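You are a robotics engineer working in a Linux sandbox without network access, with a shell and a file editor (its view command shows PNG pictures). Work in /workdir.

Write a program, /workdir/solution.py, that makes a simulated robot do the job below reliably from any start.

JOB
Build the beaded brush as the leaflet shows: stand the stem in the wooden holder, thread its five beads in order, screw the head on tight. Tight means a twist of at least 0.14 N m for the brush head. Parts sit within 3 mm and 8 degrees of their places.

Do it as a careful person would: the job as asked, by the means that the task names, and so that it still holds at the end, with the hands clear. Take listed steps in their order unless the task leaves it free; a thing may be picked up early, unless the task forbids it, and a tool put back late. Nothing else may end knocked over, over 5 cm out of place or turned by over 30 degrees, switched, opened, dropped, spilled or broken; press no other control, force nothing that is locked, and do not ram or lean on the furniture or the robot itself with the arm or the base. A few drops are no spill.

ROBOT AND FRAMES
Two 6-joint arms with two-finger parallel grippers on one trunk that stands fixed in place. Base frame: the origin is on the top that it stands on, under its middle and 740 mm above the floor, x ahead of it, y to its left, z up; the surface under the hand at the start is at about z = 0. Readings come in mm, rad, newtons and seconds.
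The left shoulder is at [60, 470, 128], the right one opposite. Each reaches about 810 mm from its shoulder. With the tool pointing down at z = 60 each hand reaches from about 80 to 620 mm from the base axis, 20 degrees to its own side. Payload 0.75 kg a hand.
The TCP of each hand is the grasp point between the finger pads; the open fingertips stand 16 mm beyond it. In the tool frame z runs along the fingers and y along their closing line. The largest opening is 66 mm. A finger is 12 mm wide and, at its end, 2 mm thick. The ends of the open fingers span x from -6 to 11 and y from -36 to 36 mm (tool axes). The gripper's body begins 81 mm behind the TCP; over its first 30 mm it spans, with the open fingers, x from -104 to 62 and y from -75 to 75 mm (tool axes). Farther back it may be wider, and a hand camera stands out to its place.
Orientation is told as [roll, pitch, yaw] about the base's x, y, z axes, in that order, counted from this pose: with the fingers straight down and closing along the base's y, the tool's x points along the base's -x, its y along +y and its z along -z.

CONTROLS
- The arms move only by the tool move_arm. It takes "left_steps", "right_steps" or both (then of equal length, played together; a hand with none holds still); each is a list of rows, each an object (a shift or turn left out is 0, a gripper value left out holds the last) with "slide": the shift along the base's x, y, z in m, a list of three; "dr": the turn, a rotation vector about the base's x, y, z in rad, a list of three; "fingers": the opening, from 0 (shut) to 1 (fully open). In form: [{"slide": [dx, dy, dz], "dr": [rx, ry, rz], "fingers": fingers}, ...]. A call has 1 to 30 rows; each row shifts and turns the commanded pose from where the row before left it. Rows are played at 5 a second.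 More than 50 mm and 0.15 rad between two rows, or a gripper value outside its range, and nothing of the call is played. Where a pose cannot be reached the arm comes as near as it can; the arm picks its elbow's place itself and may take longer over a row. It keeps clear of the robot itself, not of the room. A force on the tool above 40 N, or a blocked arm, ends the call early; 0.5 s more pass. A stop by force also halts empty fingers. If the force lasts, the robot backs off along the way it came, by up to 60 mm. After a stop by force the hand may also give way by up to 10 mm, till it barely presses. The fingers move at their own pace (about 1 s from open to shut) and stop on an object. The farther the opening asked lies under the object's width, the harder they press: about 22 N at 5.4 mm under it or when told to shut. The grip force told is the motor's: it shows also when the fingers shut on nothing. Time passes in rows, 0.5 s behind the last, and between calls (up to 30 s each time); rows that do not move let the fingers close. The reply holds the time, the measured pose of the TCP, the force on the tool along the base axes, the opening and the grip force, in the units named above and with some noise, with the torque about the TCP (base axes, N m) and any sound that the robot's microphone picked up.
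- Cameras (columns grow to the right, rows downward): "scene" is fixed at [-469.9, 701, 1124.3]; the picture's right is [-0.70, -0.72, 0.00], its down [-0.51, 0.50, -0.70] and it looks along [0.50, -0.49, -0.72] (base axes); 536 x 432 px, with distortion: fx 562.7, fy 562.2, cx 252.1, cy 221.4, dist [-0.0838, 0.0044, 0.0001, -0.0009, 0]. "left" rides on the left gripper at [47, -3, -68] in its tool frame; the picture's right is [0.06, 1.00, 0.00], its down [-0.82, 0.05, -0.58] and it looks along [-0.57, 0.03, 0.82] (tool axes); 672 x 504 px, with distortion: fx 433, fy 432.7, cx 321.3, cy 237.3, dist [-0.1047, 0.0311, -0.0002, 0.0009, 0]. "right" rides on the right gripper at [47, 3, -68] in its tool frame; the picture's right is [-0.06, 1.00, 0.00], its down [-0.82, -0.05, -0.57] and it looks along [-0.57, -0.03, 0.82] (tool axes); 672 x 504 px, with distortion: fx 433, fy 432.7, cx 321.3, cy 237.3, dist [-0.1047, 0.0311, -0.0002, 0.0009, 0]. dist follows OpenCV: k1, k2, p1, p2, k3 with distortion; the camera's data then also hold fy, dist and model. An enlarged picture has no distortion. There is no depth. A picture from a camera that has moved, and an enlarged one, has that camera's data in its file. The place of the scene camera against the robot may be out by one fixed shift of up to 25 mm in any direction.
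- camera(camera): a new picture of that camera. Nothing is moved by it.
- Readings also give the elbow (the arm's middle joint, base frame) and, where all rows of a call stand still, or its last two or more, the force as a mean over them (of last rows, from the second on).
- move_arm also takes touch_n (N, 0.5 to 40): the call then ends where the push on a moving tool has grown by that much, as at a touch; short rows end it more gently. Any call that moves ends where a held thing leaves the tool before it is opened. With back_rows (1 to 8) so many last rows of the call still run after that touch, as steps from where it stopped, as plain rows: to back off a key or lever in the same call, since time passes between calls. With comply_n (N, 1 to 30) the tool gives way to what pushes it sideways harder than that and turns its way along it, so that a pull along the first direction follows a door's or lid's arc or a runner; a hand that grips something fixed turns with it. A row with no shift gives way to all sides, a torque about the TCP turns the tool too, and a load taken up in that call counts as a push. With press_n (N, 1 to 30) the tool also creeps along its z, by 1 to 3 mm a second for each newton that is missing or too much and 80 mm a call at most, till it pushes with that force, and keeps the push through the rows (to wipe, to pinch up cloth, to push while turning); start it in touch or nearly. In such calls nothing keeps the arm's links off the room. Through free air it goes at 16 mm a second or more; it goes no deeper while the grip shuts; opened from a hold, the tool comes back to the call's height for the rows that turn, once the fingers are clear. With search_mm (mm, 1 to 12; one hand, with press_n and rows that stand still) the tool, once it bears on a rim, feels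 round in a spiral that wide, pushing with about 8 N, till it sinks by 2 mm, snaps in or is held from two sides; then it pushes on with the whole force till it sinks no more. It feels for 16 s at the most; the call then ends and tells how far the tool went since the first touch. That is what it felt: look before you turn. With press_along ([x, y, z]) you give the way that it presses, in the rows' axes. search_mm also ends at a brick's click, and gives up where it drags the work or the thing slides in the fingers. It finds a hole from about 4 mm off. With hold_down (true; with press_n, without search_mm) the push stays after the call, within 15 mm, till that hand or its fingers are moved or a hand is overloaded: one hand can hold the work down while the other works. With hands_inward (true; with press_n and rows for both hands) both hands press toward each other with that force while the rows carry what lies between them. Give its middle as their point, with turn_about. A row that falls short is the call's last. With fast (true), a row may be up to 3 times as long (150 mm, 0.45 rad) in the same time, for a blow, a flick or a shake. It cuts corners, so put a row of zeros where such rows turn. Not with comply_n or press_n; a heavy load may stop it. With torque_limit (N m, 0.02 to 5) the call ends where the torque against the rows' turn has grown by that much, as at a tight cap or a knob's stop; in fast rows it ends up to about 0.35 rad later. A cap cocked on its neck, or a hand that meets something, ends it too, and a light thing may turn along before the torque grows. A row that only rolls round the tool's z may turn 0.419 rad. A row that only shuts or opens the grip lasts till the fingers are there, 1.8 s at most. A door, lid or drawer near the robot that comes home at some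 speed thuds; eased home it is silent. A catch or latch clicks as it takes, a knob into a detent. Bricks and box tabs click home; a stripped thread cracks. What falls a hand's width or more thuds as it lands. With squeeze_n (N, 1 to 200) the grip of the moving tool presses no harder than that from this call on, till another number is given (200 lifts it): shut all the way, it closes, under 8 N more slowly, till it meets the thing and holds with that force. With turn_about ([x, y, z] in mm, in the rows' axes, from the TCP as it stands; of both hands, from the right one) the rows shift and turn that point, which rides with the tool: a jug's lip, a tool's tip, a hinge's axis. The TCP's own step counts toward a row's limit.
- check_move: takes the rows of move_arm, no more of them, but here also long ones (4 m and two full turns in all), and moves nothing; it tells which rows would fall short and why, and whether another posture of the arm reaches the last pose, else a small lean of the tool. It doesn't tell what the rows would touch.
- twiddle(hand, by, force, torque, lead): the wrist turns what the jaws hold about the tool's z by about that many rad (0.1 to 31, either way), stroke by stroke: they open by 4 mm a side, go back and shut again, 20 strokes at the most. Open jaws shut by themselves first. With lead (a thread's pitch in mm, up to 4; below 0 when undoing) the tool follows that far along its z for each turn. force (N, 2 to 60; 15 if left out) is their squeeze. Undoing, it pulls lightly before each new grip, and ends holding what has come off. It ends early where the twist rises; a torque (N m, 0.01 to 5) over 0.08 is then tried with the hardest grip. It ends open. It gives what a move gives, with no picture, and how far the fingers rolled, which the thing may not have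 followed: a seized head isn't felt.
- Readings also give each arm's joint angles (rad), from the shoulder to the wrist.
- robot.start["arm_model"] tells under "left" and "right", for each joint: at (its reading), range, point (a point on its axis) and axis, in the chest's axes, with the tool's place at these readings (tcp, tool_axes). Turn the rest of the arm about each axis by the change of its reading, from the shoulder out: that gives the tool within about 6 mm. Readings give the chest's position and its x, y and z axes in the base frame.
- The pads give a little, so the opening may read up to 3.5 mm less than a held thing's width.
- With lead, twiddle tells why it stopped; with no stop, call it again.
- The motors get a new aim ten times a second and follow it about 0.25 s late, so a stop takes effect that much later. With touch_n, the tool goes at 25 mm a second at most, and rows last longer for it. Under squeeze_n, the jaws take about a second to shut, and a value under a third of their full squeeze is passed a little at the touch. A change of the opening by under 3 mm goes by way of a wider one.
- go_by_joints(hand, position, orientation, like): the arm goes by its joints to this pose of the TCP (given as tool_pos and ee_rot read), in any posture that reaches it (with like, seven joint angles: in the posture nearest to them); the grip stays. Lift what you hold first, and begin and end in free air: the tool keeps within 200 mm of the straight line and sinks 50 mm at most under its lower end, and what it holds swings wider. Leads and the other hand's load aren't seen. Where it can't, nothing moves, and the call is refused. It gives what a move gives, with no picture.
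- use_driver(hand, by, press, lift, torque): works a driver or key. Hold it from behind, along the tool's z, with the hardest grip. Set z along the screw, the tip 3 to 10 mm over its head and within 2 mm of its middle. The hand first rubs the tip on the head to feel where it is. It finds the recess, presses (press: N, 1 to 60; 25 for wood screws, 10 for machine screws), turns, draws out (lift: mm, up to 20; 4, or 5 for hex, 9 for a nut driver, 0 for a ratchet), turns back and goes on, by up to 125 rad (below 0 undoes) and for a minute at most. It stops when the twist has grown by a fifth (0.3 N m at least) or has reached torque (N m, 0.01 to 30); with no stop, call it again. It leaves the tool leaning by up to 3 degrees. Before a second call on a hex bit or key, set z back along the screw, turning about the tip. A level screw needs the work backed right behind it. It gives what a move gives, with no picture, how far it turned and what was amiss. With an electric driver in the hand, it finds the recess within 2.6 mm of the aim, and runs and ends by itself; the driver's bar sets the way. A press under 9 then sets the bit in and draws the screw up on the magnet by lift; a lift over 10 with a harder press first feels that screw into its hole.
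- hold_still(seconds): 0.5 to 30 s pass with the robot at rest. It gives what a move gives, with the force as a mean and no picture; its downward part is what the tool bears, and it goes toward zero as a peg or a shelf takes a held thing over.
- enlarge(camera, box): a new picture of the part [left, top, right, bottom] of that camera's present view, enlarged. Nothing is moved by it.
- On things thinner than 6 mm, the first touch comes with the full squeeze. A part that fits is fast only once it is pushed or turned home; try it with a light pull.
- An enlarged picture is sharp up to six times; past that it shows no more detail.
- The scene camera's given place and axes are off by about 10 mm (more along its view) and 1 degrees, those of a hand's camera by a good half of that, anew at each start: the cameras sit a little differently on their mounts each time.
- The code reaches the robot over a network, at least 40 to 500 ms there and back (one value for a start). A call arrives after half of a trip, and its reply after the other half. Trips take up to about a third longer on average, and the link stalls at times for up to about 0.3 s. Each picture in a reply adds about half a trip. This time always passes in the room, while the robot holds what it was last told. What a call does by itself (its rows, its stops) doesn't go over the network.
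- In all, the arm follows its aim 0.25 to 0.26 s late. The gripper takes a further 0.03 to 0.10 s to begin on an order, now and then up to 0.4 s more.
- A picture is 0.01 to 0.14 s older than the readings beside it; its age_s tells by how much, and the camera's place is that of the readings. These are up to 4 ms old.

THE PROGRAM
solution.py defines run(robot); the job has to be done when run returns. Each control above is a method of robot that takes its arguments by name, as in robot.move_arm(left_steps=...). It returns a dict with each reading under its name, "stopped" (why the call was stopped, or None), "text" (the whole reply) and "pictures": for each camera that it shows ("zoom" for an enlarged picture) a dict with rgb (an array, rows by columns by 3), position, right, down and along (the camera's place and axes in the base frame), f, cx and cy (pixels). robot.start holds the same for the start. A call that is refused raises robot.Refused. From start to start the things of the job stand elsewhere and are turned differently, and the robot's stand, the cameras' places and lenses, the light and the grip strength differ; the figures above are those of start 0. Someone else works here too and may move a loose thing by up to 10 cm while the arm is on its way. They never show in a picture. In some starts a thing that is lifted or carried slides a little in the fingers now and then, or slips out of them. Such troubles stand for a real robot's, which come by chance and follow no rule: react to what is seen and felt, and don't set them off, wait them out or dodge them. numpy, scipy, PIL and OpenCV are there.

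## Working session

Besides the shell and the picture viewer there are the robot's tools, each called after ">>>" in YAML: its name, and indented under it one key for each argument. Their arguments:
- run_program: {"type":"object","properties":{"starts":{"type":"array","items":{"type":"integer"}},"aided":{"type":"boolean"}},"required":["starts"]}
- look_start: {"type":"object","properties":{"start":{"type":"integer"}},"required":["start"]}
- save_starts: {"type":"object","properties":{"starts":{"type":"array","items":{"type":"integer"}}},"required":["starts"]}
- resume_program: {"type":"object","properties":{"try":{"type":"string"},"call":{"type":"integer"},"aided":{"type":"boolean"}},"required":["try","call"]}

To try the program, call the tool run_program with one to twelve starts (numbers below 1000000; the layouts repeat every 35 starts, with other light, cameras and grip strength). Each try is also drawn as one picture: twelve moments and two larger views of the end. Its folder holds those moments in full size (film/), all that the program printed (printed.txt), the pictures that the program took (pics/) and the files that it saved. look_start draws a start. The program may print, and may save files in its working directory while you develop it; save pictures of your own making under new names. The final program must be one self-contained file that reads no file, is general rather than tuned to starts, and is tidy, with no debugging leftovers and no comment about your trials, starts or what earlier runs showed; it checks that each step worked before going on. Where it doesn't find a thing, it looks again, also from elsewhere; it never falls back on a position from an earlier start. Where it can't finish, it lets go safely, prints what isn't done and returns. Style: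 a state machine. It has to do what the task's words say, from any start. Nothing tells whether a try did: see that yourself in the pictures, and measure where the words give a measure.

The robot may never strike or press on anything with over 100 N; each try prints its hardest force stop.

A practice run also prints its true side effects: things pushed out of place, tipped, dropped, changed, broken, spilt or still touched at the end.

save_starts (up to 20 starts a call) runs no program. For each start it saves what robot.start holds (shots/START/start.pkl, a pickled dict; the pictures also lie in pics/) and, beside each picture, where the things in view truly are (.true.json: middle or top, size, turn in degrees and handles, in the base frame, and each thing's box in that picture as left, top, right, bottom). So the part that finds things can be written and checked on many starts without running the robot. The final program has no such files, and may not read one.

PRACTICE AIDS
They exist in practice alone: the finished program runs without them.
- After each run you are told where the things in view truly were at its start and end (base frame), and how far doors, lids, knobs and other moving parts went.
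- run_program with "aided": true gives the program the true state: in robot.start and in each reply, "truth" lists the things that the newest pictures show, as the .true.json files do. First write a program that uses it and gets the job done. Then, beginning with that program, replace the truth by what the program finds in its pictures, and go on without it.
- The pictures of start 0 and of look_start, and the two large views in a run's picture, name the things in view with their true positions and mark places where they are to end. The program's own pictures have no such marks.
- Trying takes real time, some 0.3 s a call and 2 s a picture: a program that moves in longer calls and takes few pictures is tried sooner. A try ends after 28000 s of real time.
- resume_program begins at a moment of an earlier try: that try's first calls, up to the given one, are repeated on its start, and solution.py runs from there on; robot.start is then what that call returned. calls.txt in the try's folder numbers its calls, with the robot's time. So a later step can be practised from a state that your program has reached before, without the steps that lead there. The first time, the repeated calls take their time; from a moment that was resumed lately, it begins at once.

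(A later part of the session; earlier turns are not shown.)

```bash
cd /workdir; ls; wc -l src/*; cat src/a_head.py src/b_kin.py
```

```text
pics
runs
shots
solution.py
src
start0
work
   20 src/a_head.py
  115 src/b_kin.py
  186 src/c_shape.py
  190 src/d_view.py
  174 src/e_fit.py
  140 src/f_world.py
   95 src/h_arm.py
  920 total
"""Build the beaded brush."""

import copy
from functools import cached_property

import cv2
import numpy as np
from numpy.linalg import norm
from scipy.optimize import least_squares
from scipy.spatial import ConvexHull
from scipy.spatial.transform import Rotation

UP = np.array([0.0, 0.0, 1.0])
HANDS = ("right", "left")
SIDE = {"right": 1, "left": -1}
SHOULDER = {"right": np.array([60.0, -470.0, 128.0]), "left": np.array([60.0, 470.0, 128.0])}
UPPER_ARM = np.array([59.55, 0.0, 300.0])
FOREARM = 300.0
WRIST_TO_TCP = 199.7
FINGERS_DOWN = np.diag([-1.0, 1.0, -1.0])
# --------------------------------------------------------------------------
# Geometry and kinematics
# --------------------------------------------------------------------------

def unit(v):
    v = np.asarray(v, float)
    return v / np.maximum(norm(v, axis=-1, keepdims=True), 1e-12)


def turn(vector):
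    """Rotation matrix of a rotation vector."""
    return cv2.Rodrigues(np.asarray(vector, float))[0]


def turn_vector(matrix):
    return Rotation.from_matrix(matrix).as_rotvec()


def turn_onto(a, b):
    """The smallest rotation that takes the direction a to b."""
    axis = np.cross(a, b)
    if norm(axis) < 1e-9:
        return np.eye(3) if np.dot(a, b) > 0 else turn(np.pi * unit(np.cross(a, [0.6, 0.8, 0.1])))
    return turn(unit(axis) * np.arctan2(norm(axis), np.dot(a, b)))


def angle_between(a, b):
    return np.arctan2(norm(np.cross(a, b)), np.dot(a, b))


def wrap(angle, period=2 * np.pi):
    return (angle + period / 2) % period - period / 2


def about(axis, angle):
    """Rotation about the x (0), y (1) or z (2) axis; angle may be an array."""
    angle = np.asarray(angle, float)
    i, j = (axis + 1) % 3, (axis + 2) % 3
    R = np.zeros(angle.shape + (3, 3))
    R[..., axis, axis] = 1
    R[..., i, i] = R[..., j, j] = np.cos(angle)
    R[..., j, i] = np.sin(angle)
    R[..., i, j] = -np.sin(angle)
    return R


def hand_axes(yaw, pitch=0.0):
    """Tool axes: the camera looks towards yaw; pitch swings the fingers that way."""
    return about(2, yaw) @ about(1, -pitch) @ FINGERS_DOWN


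class Pose:
    """A frame: axes R (as columns) and origin p."""

    def __init__(self, R, p):
        self.R, self.p = np.array(R, float), np.array(p, float)

    def __matmul__(self, other):
        return Pose(self.R @ other.R, self.place(other.p))

    def place(self, points):
        return np.asarray(points, float) @ self.R.T + self.p

    def local(self, points):
        return (np.asarray(points, float) - self.p) @ self.R

    def inverse(self):
        return Pose(self.R.T, -self.p @ self.R)

    def moved(self, shift):
        return Pose(self.R, self.p + shift)

    @property
    def axis(self):
        return self.R[:, 2]


def forward(hand, q):
    """Tool axes, TCP, wrist and elbow for joint angles q[..., 6]."""
    s, q = SIDE[hand], np.asarray(q, float)
    R = about(2, s * q[..., 0]) @ about(1, q[..., 1])
    elbow = SHOULDER[hand] + R @ UPPER_ARM
    R = R @ about(1, q[..., 2])
    wrist = elbow + FOREARM * R[..., 2]
    R = R @ about(2, s * q[..., 3]) @ about(1, q[..., 4]) @ about(2, s * q[..., 5])
    return R, wrist + WRIST_TO_TCP * R[..., 2], wrist, elbow


def inverse(hand, pose):
    """Joint angles (elbow up) for a tool pose; None where it is too far."""
    s = SIDE[hand]
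    w = pose.p - WRIST_TO_TCP * pose.axis - SHOULDER[hand]
    upper, offset = norm(UPPER_ARM), np.arctan2(UPPER_ARM[0], UPPER_ARM[2])
    cosine = (w @ w - upper ** 2 - FOREARM ** 2) / (2 * upper * FOREARM)
    if abs(cosine) > 1:
        return None
    bend, waist = np.arccos(cosine), np.arctan2(w[1], w[0])
    lean = (np.arctan2(np.hypot(w[0], w[1]), w[2])
            - np.arctan2(FOREARM * np.sin(bend), upper + FOREARM * cosine))
    M = (about(2, waist) @ about(1, lean + bend)).T @ pose.R
    return np.array([s * waist, lean - offset, bend + offset, s * np.arctan2(M[1, 2], M[0, 2]),
                     np.arccos(np.clip(M[2, 2], -1, 1)), s * np.arctan2(M[2, 1], -M[2, 0])])


def jacobian(hand, q):
    """Shift of the TCP (rows 0-2) and turn of the tool (rows 3-5) per joint."""
    R, p = forward(hand, np.vstack([q, q + 1e-5 * np.eye(6)]))[:2]
    return np.vstack([(p[1:] - p[0]).T, turn_vector(R[1:] @ R[0].T).T]) / 1e-5


def closest_point(origins, directions):
    """The point nearest to a bundle of rays, and its largest distance from them."""
    across = np.eye(3) - directions[:, :, None] * directions[:, None, :]
    point = np.linalg.solve(across.sum(0) + 1e-9 * np.eye(3), np.einsum("nij,nj->i", across, origins))
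    return point, norm(np.einsum("nij,nj->ni", across, point - origins), axis=1).max()
```

```bash
cd /workdir; cat src/c_shape.py
```

```text
# --------------------------------------------------------------------------
# Shapes (mm)
# --------------------------------------------------------------------------

class Solid:
    """The convex hull of some corners."""

    def __init__(self, corners):
        self.corners = np.array(corners, float).reshape(-1, 3)

    @cached_property
    def planes(self):
        return np.unique(ConvexHull(self.corners).equations.round(4), axis=0)

    def at(self, pose):
        solid = Solid(pose.place(self.corners))
        normals = self.planes[:, :3] @ pose.R.T
        solid.planes = np.column_stack([normals, self.planes[:, 3] - normals @ pose.p])
        return solid

    def distance(self, points):
        """Distance from the surface, rather too small near edges; below 0 inside."""
        return (points @ self.planes[:, :3].T + self.planes[:, 3]).max(-1)

    def hides(self, eye, points, margin=0.0):
        """Whether the solid, grown by margin, lies between the eye and the points."""
        near = self.planes[:, :3] @ eye + self.planes[:, 3] - margin
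        slope = (points - eye) @ self.planes[:, :3].T
        share = -near / np.where(abs(slope) < 1e-9, 1e-9, slope)
        return np.where(slope < 0, share, 0).max(-1) < np.where(slope >= 0, share, 1).min(-1).clip(max=1)


def rings(profile, sides):
    """Corners [ring, side] round the z axis for rows of (radius, height)."""
    angle = (np.arange(sides) + 0.5) * 2 * np.pi / sides
    return np.array([np.column_stack([r * np.cos(angle), r * np.sin(angle), np.full(sides, z)])
                     for r, z in profile])


def box(xs, ys, zs):
    return Solid([[x, y, z] for x in xs for y in ys for z in zs])


def column(radius, low, high):
    return Solid(rings([(radius / np.cos(np.pi / 12), low), (radius / np.cos(np.pi / 12), high)], 12))


class Shape:
    """A body round its z axis, from rows of (radius, height, colour from there upwards).

    Its outline is always an edge in a picture; so are the rings named in creases,
    and the long edges of a prism.
    """

    def __init__(self, profile, sides=48, creases=()):
        outline = np.array([row[:2] for row in profile], float)
        grid = rings(outline, sides)
        self.corners = grid.reshape(-1, 3)
        self.radius, self.low, self.high = outline[:, 0].max(), outline[0, 1], outline[-1, 1]
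        self.solid = Solid(rings(outline * [1.02, 1], min(sides, 12)))
        along, up = np.roll(grid, -1, 1) - grid, grid[1:] - grid[:-1]
        faces = unit(np.cross(along[:-1], up))
        caps = np.broadcast_to(UP, (1, sides, 3))
        below, above = np.concatenate([-caps, faces]), np.concatenate([faces, caps])
        self.lines = [(grid[i, j], along[i, j], below[i, j], above[i, j])
                      for i in creases for j in range(sides)]
        if sides <= 12:
            self.lines += [(grid[i, j], up[i, j], faces[i, j - 1], faces[i, j])
                           for i in range(len(up)) for j in range(sides)]
        self.skin = self.make_skin(profile)

    @staticmethod
    def make_skin(profile):
        """Evenly spread points on the surface, with their normals, per colour."""
        rows = [(0, profile[0][1], profile[0][2]), *profile, (0, profile[-1][1], None)]
        skin, step = {}, max(row[0] for row in profile) / 3.5
        for (r0, z0, colour), (r1, z1, _) in zip(rows, rows[1:]):
            count = int(np.hypot(r1 - r0, z1 - z0) / step + 0.7)
            for share in (np.arange(count) + 0.5) / max(count, 1):
                radius = 0.93 * (r0 + share * (r1 - r0))
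                if radius > 3.5:
                    ring = rings([(radius, z0 + share * (z1 - z0))], int(6.3 * radius / step))[0]
                    normals = unit(unit(ring * [1, 1, 0]) * (z1 - z0) + UP * (r0 - r1))
                    skin.setdefault(colour, []).append(np.stack([ring, normals], 1))
        return {colour: np.concatenate(points) for colour, points in skin.items()}

    def edges(self, eye, count):
        """Points and tangents of the edges that show from an eye (in the shape's frame)."""
        points, tangents = outline_of(self.corners, eye, count)
        if self.lines:
            step = norm(points - np.roll(points, 1, 0), axis=1).mean()
            start, run, left, right = (np.array(column) for column in zip(*self.lines))
            sight = unit(eye - start)
            shown = np.minimum((left * sight).sum(1), (right * sight).sum(1)) > 0.12
            more, directions = spread_over(start[shown], run[shown], step)
            points, tangents = np.vstack([points, more]), np.vstack([tangents, directions])
        return points, tangents


def spread_over(starts, runs, step):
    """Points about step apart on some straight lines, with the lines' directions."""
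    lengths = norm(runs, axis=1)
    ends = np.cumsum(lengths)
    marks = np.arange(step / 2, lengths.sum(), step)
    i = np.searchsorted(ends, marks).clip(max=len(ends) - 1)
    return starts[i] + runs[i] * (1 - (ends[i] - marks) / lengths[i])[:, None], unit(runs[i])


def outline_of(corners, eye, count):
    """Points and tangents of the outline of a convex body, seen from an eye."""
    local = (corners - eye) @ turn_onto(UP, unit(corners.mean(0) - eye))
    flat = 1000 * local[:, :2] / local[:, 2:].clip(1.0)
    hull = cv2.convexHull(flat.astype(np.float32), returnPoints=False).ravel()
    runs = corners[np.roll(hull, -1)] - corners[hull]
    return spread_over(corners[hull], runs, norm(runs, axis=1).sum() / count)


def bead(colour, half, **facets):
    """A bead from the upper half of its profile."""
    return Shape([(r, -z, colour) for r, z in half[::-1] if z] + [(r, z, colour) for r, z in half], **facets)


def disc(radius, height):
    return [(radius - 2.2 + 2.2 * np.cos(a), height / 2 - 2.2 + 2.2 * np.sin(a)) for a in np.linspace(0, np.pi / 2, 5)]


class Wire:
    """Straight edges, given by their ends."""

    def __init__(self, ends):
        self.ends = np.array(ends, float)

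    def edges(self, eye, count):
        runs = self.ends[:, 1] - self.ends[:, 0]
        return spread_over(self.ends[:, 0], runs, norm(runs, axis=1).sum() / count)


def loop(corners):
    return np.stack([corners, np.roll(corners, -1, 0)], 1)


BALL = [(10.5, 0), (10.42, 1.9), (10.17, 3.4), (9.76, 4.7), (9.2, 5.9), (8.48, 6.9), (7.61, 7.8), (6.61, 8.57),
        (5.8, 9)]
SHAPES = {
    "teal": bead("teal", BALL),
    "white": bead("pale", disc(11, 13)),
    "pink": bead("pink", [(11.5, 4.8), (7.15, 10)], sides=12, creases=(1, 2)),
    "gold": bead("gold", disc(11, 12)),
    "purple": bead("purple", BALL),
    "orange": bead("orange", BALL),
    "black": bead("dark", disc(11, 13)),
    "stem": Shape([(10.4, -18, "brown"), (10.4, 15, "brown"), (7.6, 18, "brown")], 6, creases=(1, 2)),
    "head": Shape([(10, -34.5, "brown"), (13, -23.5, "brown"), (13, -6.5, "dark"), (13.5, 17.5, "pale"),
                   (12.8, 25, "pale"), (9.3, 30.5, "pale"), (4, 33, "pale")], creases=(2, 3)),
    "holder": Shape([(34, -12, "brown"), (34, 9, "brown"), (33.1, 11.1, "brown"), (31, 12, "brown")]),
}
SPARES = ("orange", "black")

# The stem's frame lies in its hexagonal foot; the rod ends STEM_TIP above it.
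STEM_TIP = 106.0
SOCKET_FLOOR = 10.0
SOCKET = Wire(loop(rings([(12.45, 12)], 6)[0]))

# The leaflet's frame lies under its middle, with x towards its back.
PANEL = np.array([(-96.5, -210, 0), (-96.5, 210, 0), (37.5, 210, 265), (37.5, -210, 265)])
LEAFLET = Solid([*PANEL, (96.5, -210, 0), (96.5, 210, 0)])

# The trunk's foot, and the two boards (length, width, height).
POST = Shape([(45, -20, "dark"), (45, 20, "dark")])
FLAT_BOARD, STEM_BOARD = (200, 100, 10), (130, 70, 18)

FINGERTIPS = np.array([4.95, 0.0, 16.0])
FINGER = Solid([(-0.4, 0, 16), (10.3, 0, 16), (9.6, 1.9, 16), (-0.4, 1.9, 16),
                (-21.1, 5.5, -45), (22, 5.5, -45), (22.2, 27.3, -45), (-21, 27.3, -45)])
KNUCKLE = box((-30, 30), (5, 28), (-81, -45))


def finger_places(opening):
    return [Pose(np.diag([1, side, 1]), [0, side * opening / 2, 0]) for side in (1, -1)]


def finger_edges(opening):
    """The edges by which the ends of the fingers show in their camera."""
    ends = np.array([[(-0.4, 0, 16), (10.3, 0, 16)], [(-0.4, 0, 16), (-7.2, 1.8, -4)],
                     [(9.6, 1.9, 16), (12.7, 8.2, 1)]])
    return Wire(np.vstack([place.place(ends) for place in finger_places(opening)]))
```

```bash
cd /workdir; cat src/d_view.py src/e_fit.py
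```

```text
# --------------------------------------------------------------------------
# Cameras and pictures
# --------------------------------------------------------------------------

class Rig:
    """What turns one arm's joint readings into true poses of its tool and camera.

    errors: six joint offsets, the shift of the arm's base and the turn of the camera on its mount.
    fingertips: the point between the fingertips, in the camera's frame.
    """

    SPREAD = np.array([0.03] * 3 + [0.06] * 3 + [6.0] * 3 + [0.01] * 3)

    def __init__(self, hand, start):
        self.hand = hand
        self.lens = start["pictures"][hand]
        tool = Pose(np.array(start["arm_model"][hand]["tool_axes"]).T, start[hand + "_tool_pos"])
        self.told_mount = tool.inverse() @ self.told_camera(self.lens)
        self.errors = np.zeros(12)
        self.fingertips = self.told_mount.local(FINGERTIPS)
        self.gains = np.ones(3)

    @staticmethod
    def told_camera(picture):
        axes = np.column_stack([picture["right"], picture["down"], picture["along"]])
        return Pose(Rotation.from_matrix(axes).as_matrix(), picture["position"])

    def mount(self, errors=None):
        R = turn((self.errors if errors is None else errors)[9:]) @ self.told_mount.R
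        return Pose(R, FINGERTIPS - R @ self.fingertips)

    def tool(self, q):
        R, p = forward(self.hand, q + self.errors[:6])[:2]
        return Pose(R, p + self.errors[6:9])

    def joints(self, pose):
        """The readings at which the tool truly has this pose, or None."""
        q = inverse(self.hand, pose.moved(-self.errors[6:9]))
        return None if q is None else q - self.errors[:6]

    def cameras(self, q, errors):
        """Axes and places of the camera for many readings at once."""
        R, p = forward(self.hand, q + errors[:6])[:2]
        mount = self.mount(errors)
        return R @ mount.R, p + errors[6:9] + R @ mount.p

    def balance(self, views):
        """Set the colour gains so that the commonest colour, the table's, comes out as (1, 1, 1)."""
        rgb = np.concatenate([cv2.blur(view.rgb, (5, 5))[::6, ::6].reshape(-1, 3) for view in views])
        rgb = rgb[rgb.min(1) > 50].astype(float)
        chroma = np.log(rgb[:, [0, 2]] / rgb[:, 1:2])
        centre = np.median(chroma, 0)
        for radius in (0.2, 0.1, 0.06, 0.06):
            centre = np.median(chroma[norm(chroma - centre, axis=1) < radius], 0)
        level = np.median(rgb[norm(chroma - centre, axis=1) < 0.06, 1])
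        self.gains = 1 / (level * np.exp([centre[0], 0, centre[1]]))


def ramp(x, zero, one):
    return np.clip((x - zero) / (one - zero), 0, 1)


# Warmth, green tint and brightness, from red, green and blue.
OPPONENTS = np.array([[1, 0, -1], [-0.5, 1, -0.5], [0.3, 0.5, 0.2]], np.float32)

# How well a pixel fits a colour, from the logarithms of these three against the table's.
COLOURS = {
    "teal": lambda w, t, b: ramp(t, 0.1, 0.25) * ramp(w, -0.05, -0.2),
    "purple": lambda w, t, b: ramp(t, -0.12, -0.28) * ramp(w + 0.2 * t, 0.15, 0.05),
    "pink": lambda w, t, b: ramp(t, -0.12, -0.25) * ramp(w + 0.2 * t, 0.1, 0.25) * ramp(b, -1.6, -1.2),
    "gold": lambda w, t, b: ramp(t - 0.165 * w, -0.02, 0.02) * ramp(w, 0.45, 0.75),
    "orange": lambda w, t, b: ramp(w, 1.05, 1.3) * ramp(t - 0.17 * w, 0, -0.04) * ramp(t, 0.03, 0.08),
    "wood": lambda w, t, b: ramp(w, 0.4, 0.55) * ramp(abs(t - 0.11 * w), 0.07, 0.04) * ramp(b, -1.1, -0.8),
    "brown": lambda w, t, b: ramp(w, 0.3, 0.55) * ramp(t - 0.04 * w, 0.01, -0.02) * ramp(t, -0.2, -0.12),
    "pale": lambda w, t, b: (ramp(w + 0.25 * b.clip(0, 0.5), 0.14, 0.24) * ramp(w, 0.62, 0.5)
                             * ramp(abs(t), 0.1, 0.06) * ramp(b, -0.7, -0.3)),
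    "dark": lambda w, t, b: ramp(b, -0.25, -0.6) * ramp(w, 0.05, 0.15) * ramp(w, 0.7, 0.5),
    "table": lambda w, t, b: ramp(abs(w), 0.17, 0.1) * ramp(abs(t), 0.09, 0.05) * ramp(b, -1.2, -0.9),
}


def sample(image, uv):
    """Bilinear values of an image at the pixels uv[..., 2]; 0 outside."""
    flat = np.asarray(uv, np.float32).reshape(-1, 2)
    flat = np.clip(np.pad(flat, ((0, 256 - len(flat) % 256), (0, 0))), -9, 9999).reshape(-1, 256, 2)
    values = cv2.remap(image, flat, None, cv2.INTER_LINEAR).reshape((-1,) + image.shape[2:])
    return values[:uv.size // 2].reshape(uv.shape[:-1] + image.shape[2:])


class View:
    """A picture of a hand's camera, free of distortion, with the arm's readings."""

    MARGIN = 20

    def __init__(self, rig, picture, opening):
        self.rig, self.opening = rig, opening
        self.q = inverse(rig.hand, rig.told_camera(picture) @ rig.told_mount.inverse())
        self.f = picture["f"]
        self.centre = np.array([picture["cx"], picture["cy"]], float)
        self.rgb = np.asarray(picture["rgb"], np.uint8)
        self.frame = np.ones(self.rgb.shape[:2], np.float32)
        if "dist" in picture:
            lens = np.array([[self.f, 0, self.centre[0]], [0, picture["fy"], self.centre[1]], [0, 0, 1]])
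            self.centre += self.MARGIN
            ideal = np.array([[self.f, 0, self.centre[0]], [0, self.f, self.centre[1]], [0, 0, 1]])
            size = tuple(n + 2 * self.MARGIN for n in self.rgb.shape[1::-1])
            maps = cv2.initUndistortRectifyMap(lens, np.array(picture["dist"], float), None, ideal, size,
                                               cv2.CV_32FC1)
            self.rgb = cv2.remap(self.rgb, *maps, cv2.INTER_CUBIC, borderMode=cv2.BORDER_REPLICATE)
            self.frame = cv2.remap(self.frame, *maps, cv2.INTER_NEAREST)
        self.frame = cv2.erode(self.frame, np.ones((7, 7)), borderValue=0)
        self.maps = {}
        self.place()

    def place(self):
        """Take the poses of the tool and the camera from the rig as it is now."""
        self.tool = self.rig.tool(self.q)
        self.camera = self.tool @ self.rig.mount()
        self.fingers = [solid.at(self.tool @ side) for side in finger_places(self.opening)
                        for solid in (FINGER, KNUCKLE)]

    @cached_property
    def image(self):
        return cv2.GaussianBlur(self.rgb.astype(np.float32), (0, 0), 0.8) * self.rig.gains.astype(np.float32)

    @cached_property
    def colours(self):
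        colours = cv2.transform(np.log(self.image + 0.04), OPPONENTS)
        coarse = colours[::8, ::8].reshape(-1, 3)
        table = coarse[COLOURS["table"](*coarse.T) > 0.5]
        if len(table) > 200:
            colours[..., 2] -= np.clip(np.median(table[:, 2]), -0.4, 0.4)
        return colours

    def likeness(self, colour):
        if colour not in self.maps:
            self.maps[colour] = COLOURS[colour](*cv2.split(self.colours)).astype(np.float32) * self.frame
        return self.maps[colour]

    def project(self, points):
        local = self.camera.local(points)
        return self.centre + self.f * local[..., :2] / np.maximum(local[..., 2:], 1.0)

    def rays(self, uv):
        xy = (np.asarray(uv, float) - self.centre) / self.f
        return unit(np.concatenate([xy, np.ones(xy.shape[:-1] + (1,))], -1)) @ self.camera.R.T

    def on_level(self, uv, z):
        """Where the rays through these pixels meet the height z."""
        eye, rays = self.camera.p, self.rays(uv)
        return eye + rays * ((z - eye[2]) / np.minimum(rays[..., 2:], -0.02))

    def scale(self, points):
        """Pixels per mm at some points."""
        return self.f / np.maximum(self.camera.local(points)[..., 2], 1.0)

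    def sees(self, points, blockers=()):
        """Which points lie in the picture, and neither behind a finger nor behind a blocker."""
        seen = sample(self.frame, self.project(points)) > 0.99
        for solid in [*self.fingers, *blockers]:
            if seen.any():
                seen[seen] = ~solid.hides(self.camera.p, points[seen], 0.6)
        return seen

    def across(self, points, tangents):
        """The pixels of some edge points, and the directions across the edges there."""
        uv = self.project(points)
        return uv, unit(self.project(points + 0.01 * tangents) - uv)[..., ::-1] * [1, -1]

    def contrast(self, points, tangents, width):
        """How clearly (0 to 1) the colours differ on the two sides of some edge points."""
        uv, normals = self.across(points, tangents)
        step = sample(self.colours, uv + width * normals) - sample(self.colours, uv - width * normals)
        step = norm(step * [1.2, 2.0, 1.0], axis=-1)
        return step / (step + 0.25)

    def find_edges(self, uv, normals, reach):
        """How far along the normals the clearest edge lies, within reach pixels, and how clear it is."""
        offsets = np.arange(-np.ceil(reach) - 1, np.ceil(reach) + 1.1, 0.5)
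        lines = uv[:, None] + offsets[:, None] * normals[:, None]
        aside = normals[:, None, ::-1] * [1.5, -1.5]
        profile = sum(sample(self.image, lines + k * aside) for k in (-1, 0, 1)) / 3
        slope = norm((profile[:, 2:] - profile[:, :-2]) @ OPPONENTS.T * [1.2, 2.0, 1.0], axis=-1)
        slope /= profile.mean((1, 2))[:, None] + 0.15
        offsets, rows = offsets[1:-1], np.arange(len(uv))
        peak = (slope[:, 1:-1] >= slope[:, :-2]) & (slope[:, 1:-1] > slope[:, 2:])
        best = (peak * slope[:, 1:-1] * np.exp(-0.7 * (offsets[1:-1] / reach) ** 2)).argmax(1) + 1
        before, top, after = (slope[rows, best + k] for k in (-1, 0, 1))
        fine = np.clip(0.25 * (after - before) / np.maximum(2 * top - before - after, 1e-6), -0.25, 0.25)
        return offsets[best] + fine, top / (top + 0.03) * peak[rows, best - 1]
# --------------------------------------------------------------------------
# Fitting shapes to pictures
# --------------------------------------------------------------------------

def shown_edges(view, shape, pose, blockers=(), above=-np.inf, count=80):
    """The edge points of a shape that a view shows, with their tangents, in the base frame."""
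    points, tangents = shape.edges(pose.local(view.camera.p), count)
    points, tangents = pose.place(points), tangents @ pose.R.T
    seen = view.sees(points, blockers) & (points[:, 2] > above)
    return points[seen], tangents[seen]


def grid(*axes):
    """All points of a grid, from (reach, step) for each axis."""
    marks = [np.arange(-int(reach / step), int(reach / step) + 1) * step for reach, step in axes]
    return np.stack(np.meshgrid(*marks, indexing="ij"), -1).reshape(-1, len(axes))


def best_by_edges(views, shape, poses, shifts, width=0.4, **limits):
    """Of these poses, each with each shift, the one whose edges show best; and its score."""
    best = poses[0], 0.0
    for pose in poses:
        total, count = np.zeros(len(shifts)), 12
        for view in views:
            points, tangents = shown_edges(view, shape, pose, count=48, **limits)
            if len(points):
                reach = max(1.3, width * view.scale(pose.p))
                total += view.contrast(points + shifts[:, None], tangents, reach).sum(1)
                count += len(points)
        if total.max() / count > best[1]:
            best = pose.moved(shifts[total.argmax()]), total.max() / count
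    return best


def refine(views, shape, pose, spread, reaches=(1.2, 0.8, 0.5, 0.35), **limits):
    """Move a pose till the shape's edges lie on those in the views.

    spread says how far it may be expected to go: three shifts and three turns in the base frame.
    Returns the pose and the share of its edges that were found.
    """
    first, weights, share = pose, 1 / np.square(np.maximum(spread, 1e-6)), 0.0
    for reach in reaches:
        rows, gaps, clear, noise = [], [], [], []
        for view in views:
            points, tangents = shown_edges(view, shape, pose, **limits)
            if len(points) < 5:
                continue
            uv, normals = view.across(points, tangents)
            scale = view.scale(points)
            offsets, clearness = view.find_edges(uv, normals, max(2.0, reach * scale.mean()))
            depthwise = -(normals * (uv - view.centre)).sum(1) / view.f
            across = np.column_stack([normals, depthwise]) @ view.camera.R.T
            rows.append(np.hstack([across, np.cross(points - pose.p, across)]))
            gaps.append(offsets / scale)
            clear.append(clearness)
            noise.append(np.hypot(0.6 / scale, 0.25 * reach))
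        if not rows:
            return pose, 0.0
        rows, gaps, clear, noise = (np.concatenate(x) for x in (rows, gaps, clear, noise))
        gone, step = np.r_[pose.p - first.p, turn_vector(pose.R @ first.R.T)], np.zeros(6)
        for tolerance in (4.0, 2.5, 1.5, 1.5):
            trust = clear / (1 + ((gaps - rows @ step) / (tolerance * noise)) ** 2) ** 2
            weighted = rows.T * (0.2 * trust / noise ** 2)
            step = np.linalg.solve(weighted @ rows + np.diag(weights), weighted @ gaps - weights * gone)
        pose, share = Pose(turn(step[3:]) @ pose.R, pose.p + step[:3]), trust.mean()
    return pose, share


def blobs(view, colour):
    """Middles and areas of the patches of a colour, and how much paper lies round each."""
    mask = cv2.morphologyEx(np.uint8(view.likeness(colour) > 0.5), cv2.MORPH_CLOSE, np.ones((3, 3)))
    mask = cv2.morphologyEx(mask, cv2.MORPH_OPEN, np.ones((3, 3)))
    found = []
    for contour in cv2.findContours(mask, cv2.RETR_CCOMP, cv2.CHAIN_APPROX_SIMPLE)[0]:
        hull = cv2.convexHull(contour)
        moments = cv2.moments(hull)
        if moments["m00"] > 25 and cv2.contourArea(contour, oriented=True) < 0:
            middle = np.array([moments["m10"], moments["m01"]]) / moments["m00"]
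            around = middle + 1.8 * np.sqrt(moments["m00"] / np.pi) * rings([(1, 0)], 24)[0, :, :2]
            found.append((middle, moments["m00"], sample(view.likeness("pale"), around).mean()))
    return found


def sightings(view, colour, height, area, sizes=(0.25, 2.0)):
    """Pixels and places of the patches that could be a thing of about this area (mm2) at this height."""
    found = []
    for middle, pixels, paper in blobs(view, colour):
        place = view.on_level(middle, height)
        slant = view.rays(middle) @ view.camera.axis
        size = pixels * slant / view.scale(place) ** 2 / area
        if sizes[0] < size < sizes[1] and paper < 0.65 and on_table(place):
            found.append((middle, place))
    return found


def on_table(place):
    return -130 < place[0] < 680 and abs(place[1]) < 560


def colour_match(views, shape, axes, places, blockers=()):
    """For many poses of a shape: how well (up to 1) its colours show in the views, and in how many."""
    total, shown = np.zeros(len(places)), np.zeros(len(places))
    for view in views:
        rows = np.nonzero(view.sees(places, blockers) | view.sees(places + 0.7 * shape.high * axes[:, :, 2], blockers))[0]
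        if not len(rows):
            continue
        R, p, fits, shares = axes[rows].transpose(0, 2, 1), places[rows, None], [], []
        for colour, skin in shape.skin.items():
            points = skin[:, 0] @ R + p
            facing = ((skin[:, 1] @ R) * unit(view.camera.p - points)).sum(-1).clip(0)
            facing[facing < 0.25] = 0
            weight = facing.copy()
            weight[facing > 0] *= view.sees(points[facing > 0], blockers)
            fits.append((weight * sample(view.likeness(colour), view.project(points))).sum(1))
            shares.append((weight.sum(1), facing.sum(1)))
        seen, whole = np.sum(shares, 0)
        fit = np.sum(fits, 0) / (seen + 1e-9)
        if len(shape.skin) == 1:
            ring = rings([(1.3 * np.hypot(shape.radius, 0.5 * shape.high), 0)], 16)[0] @ view.camera.R.T
            fit -= sample(view.likeness(colour), view.project(p + ring)).mean(1)
        total[rows] += fit * seen / (whole + 1e-9)
        shown[rows] += seen / (whole + 1e-9)
    return total / (shown + 0.3), shown


def find_fingertips(views):
    """Measure where the camera sits against the fingertips, which show alike in all these views."""
    view = copy.copy(views[0])
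    view.image = np.mean([each.image for each in views], 0)
    view.colours = cv2.transform(np.log(view.image + 0.04), OPPONENTS)
    view.fingers = []
    edges = finger_edges(view.opening)
    pose = view.tool
    for reach, step in ((21, 1.4), (2, 0.4)):
        pose = best_by_edges([view], edges, [pose], grid(*[(reach, step)] * 3), width=step)[0]
    pose, share = refine([view], edges, pose, [3] * 3 + [0.01] * 3)
    if share > 0.4:
        view.rig.fingertips = view.camera.local(pose.place(FINGERTIPS))
    return share > 0.4


def adjust(rigs, marks):
    """Find the rigs' errors from marks seen in many views.

    marks: {name: (place, heights that it may have, [(view, pixel), ...])}. Returns their places.
    """
    names = list(marks)
    seen = [(i, view, uv) for i, name in enumerate(names) for view, uv in marks[name][2]]
    groups = []
    for rig in rigs:
        own = [(i, view.q, (uv - view.centre) / view.f) for i, view, uv in seen if view.rig is rig]
        groups.append([np.array(column) for column in zip(*own)])

    def misses(x):
        places, out = x[24:].reshape(-1, 3), []
        for rig, errors, group in zip(rigs, x[:24].reshape(2, 12), groups):
            if group:
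                R, p = rig.cameras(group[1], errors)
                local = np.einsum("nji,nj->ni", R, places[group[0]] - p)
                out.append(((local[:, :2] / local[:, 2:] - group[2]) / 0.0015).ravel())
        heights = [min(abs(place[2] - z) for z in marks[name][1]) for name, place in zip(names, places)]
        return np.concatenate([*out, np.array(heights) / 0.7])

    def residuals(x, tolerance):
        miss = misses(x)
        return np.r_[np.sign(miss) * tolerance * np.sqrt(np.log1p((miss / tolerance) ** 2)), x[:24] / spread[:24]]

    x = np.concatenate([rig.errors for rig in rigs] + [marks[name][0] for name in names])
    spread = np.r_[Rig.SPREAD, Rig.SPREAD, np.full(3 * len(names), 10.0)]
    for tolerance in (30, 6, 1.5):
        x = least_squares(residuals, x, x_scale=spread, args=(tolerance,), max_nfev=30, ftol=1e-4).x
    for rig, errors in zip(rigs, x[:24].reshape(2, 12)):
        rig.errors = errors
    return dict(zip(names, x[24:].reshape(-1, 3)))
```

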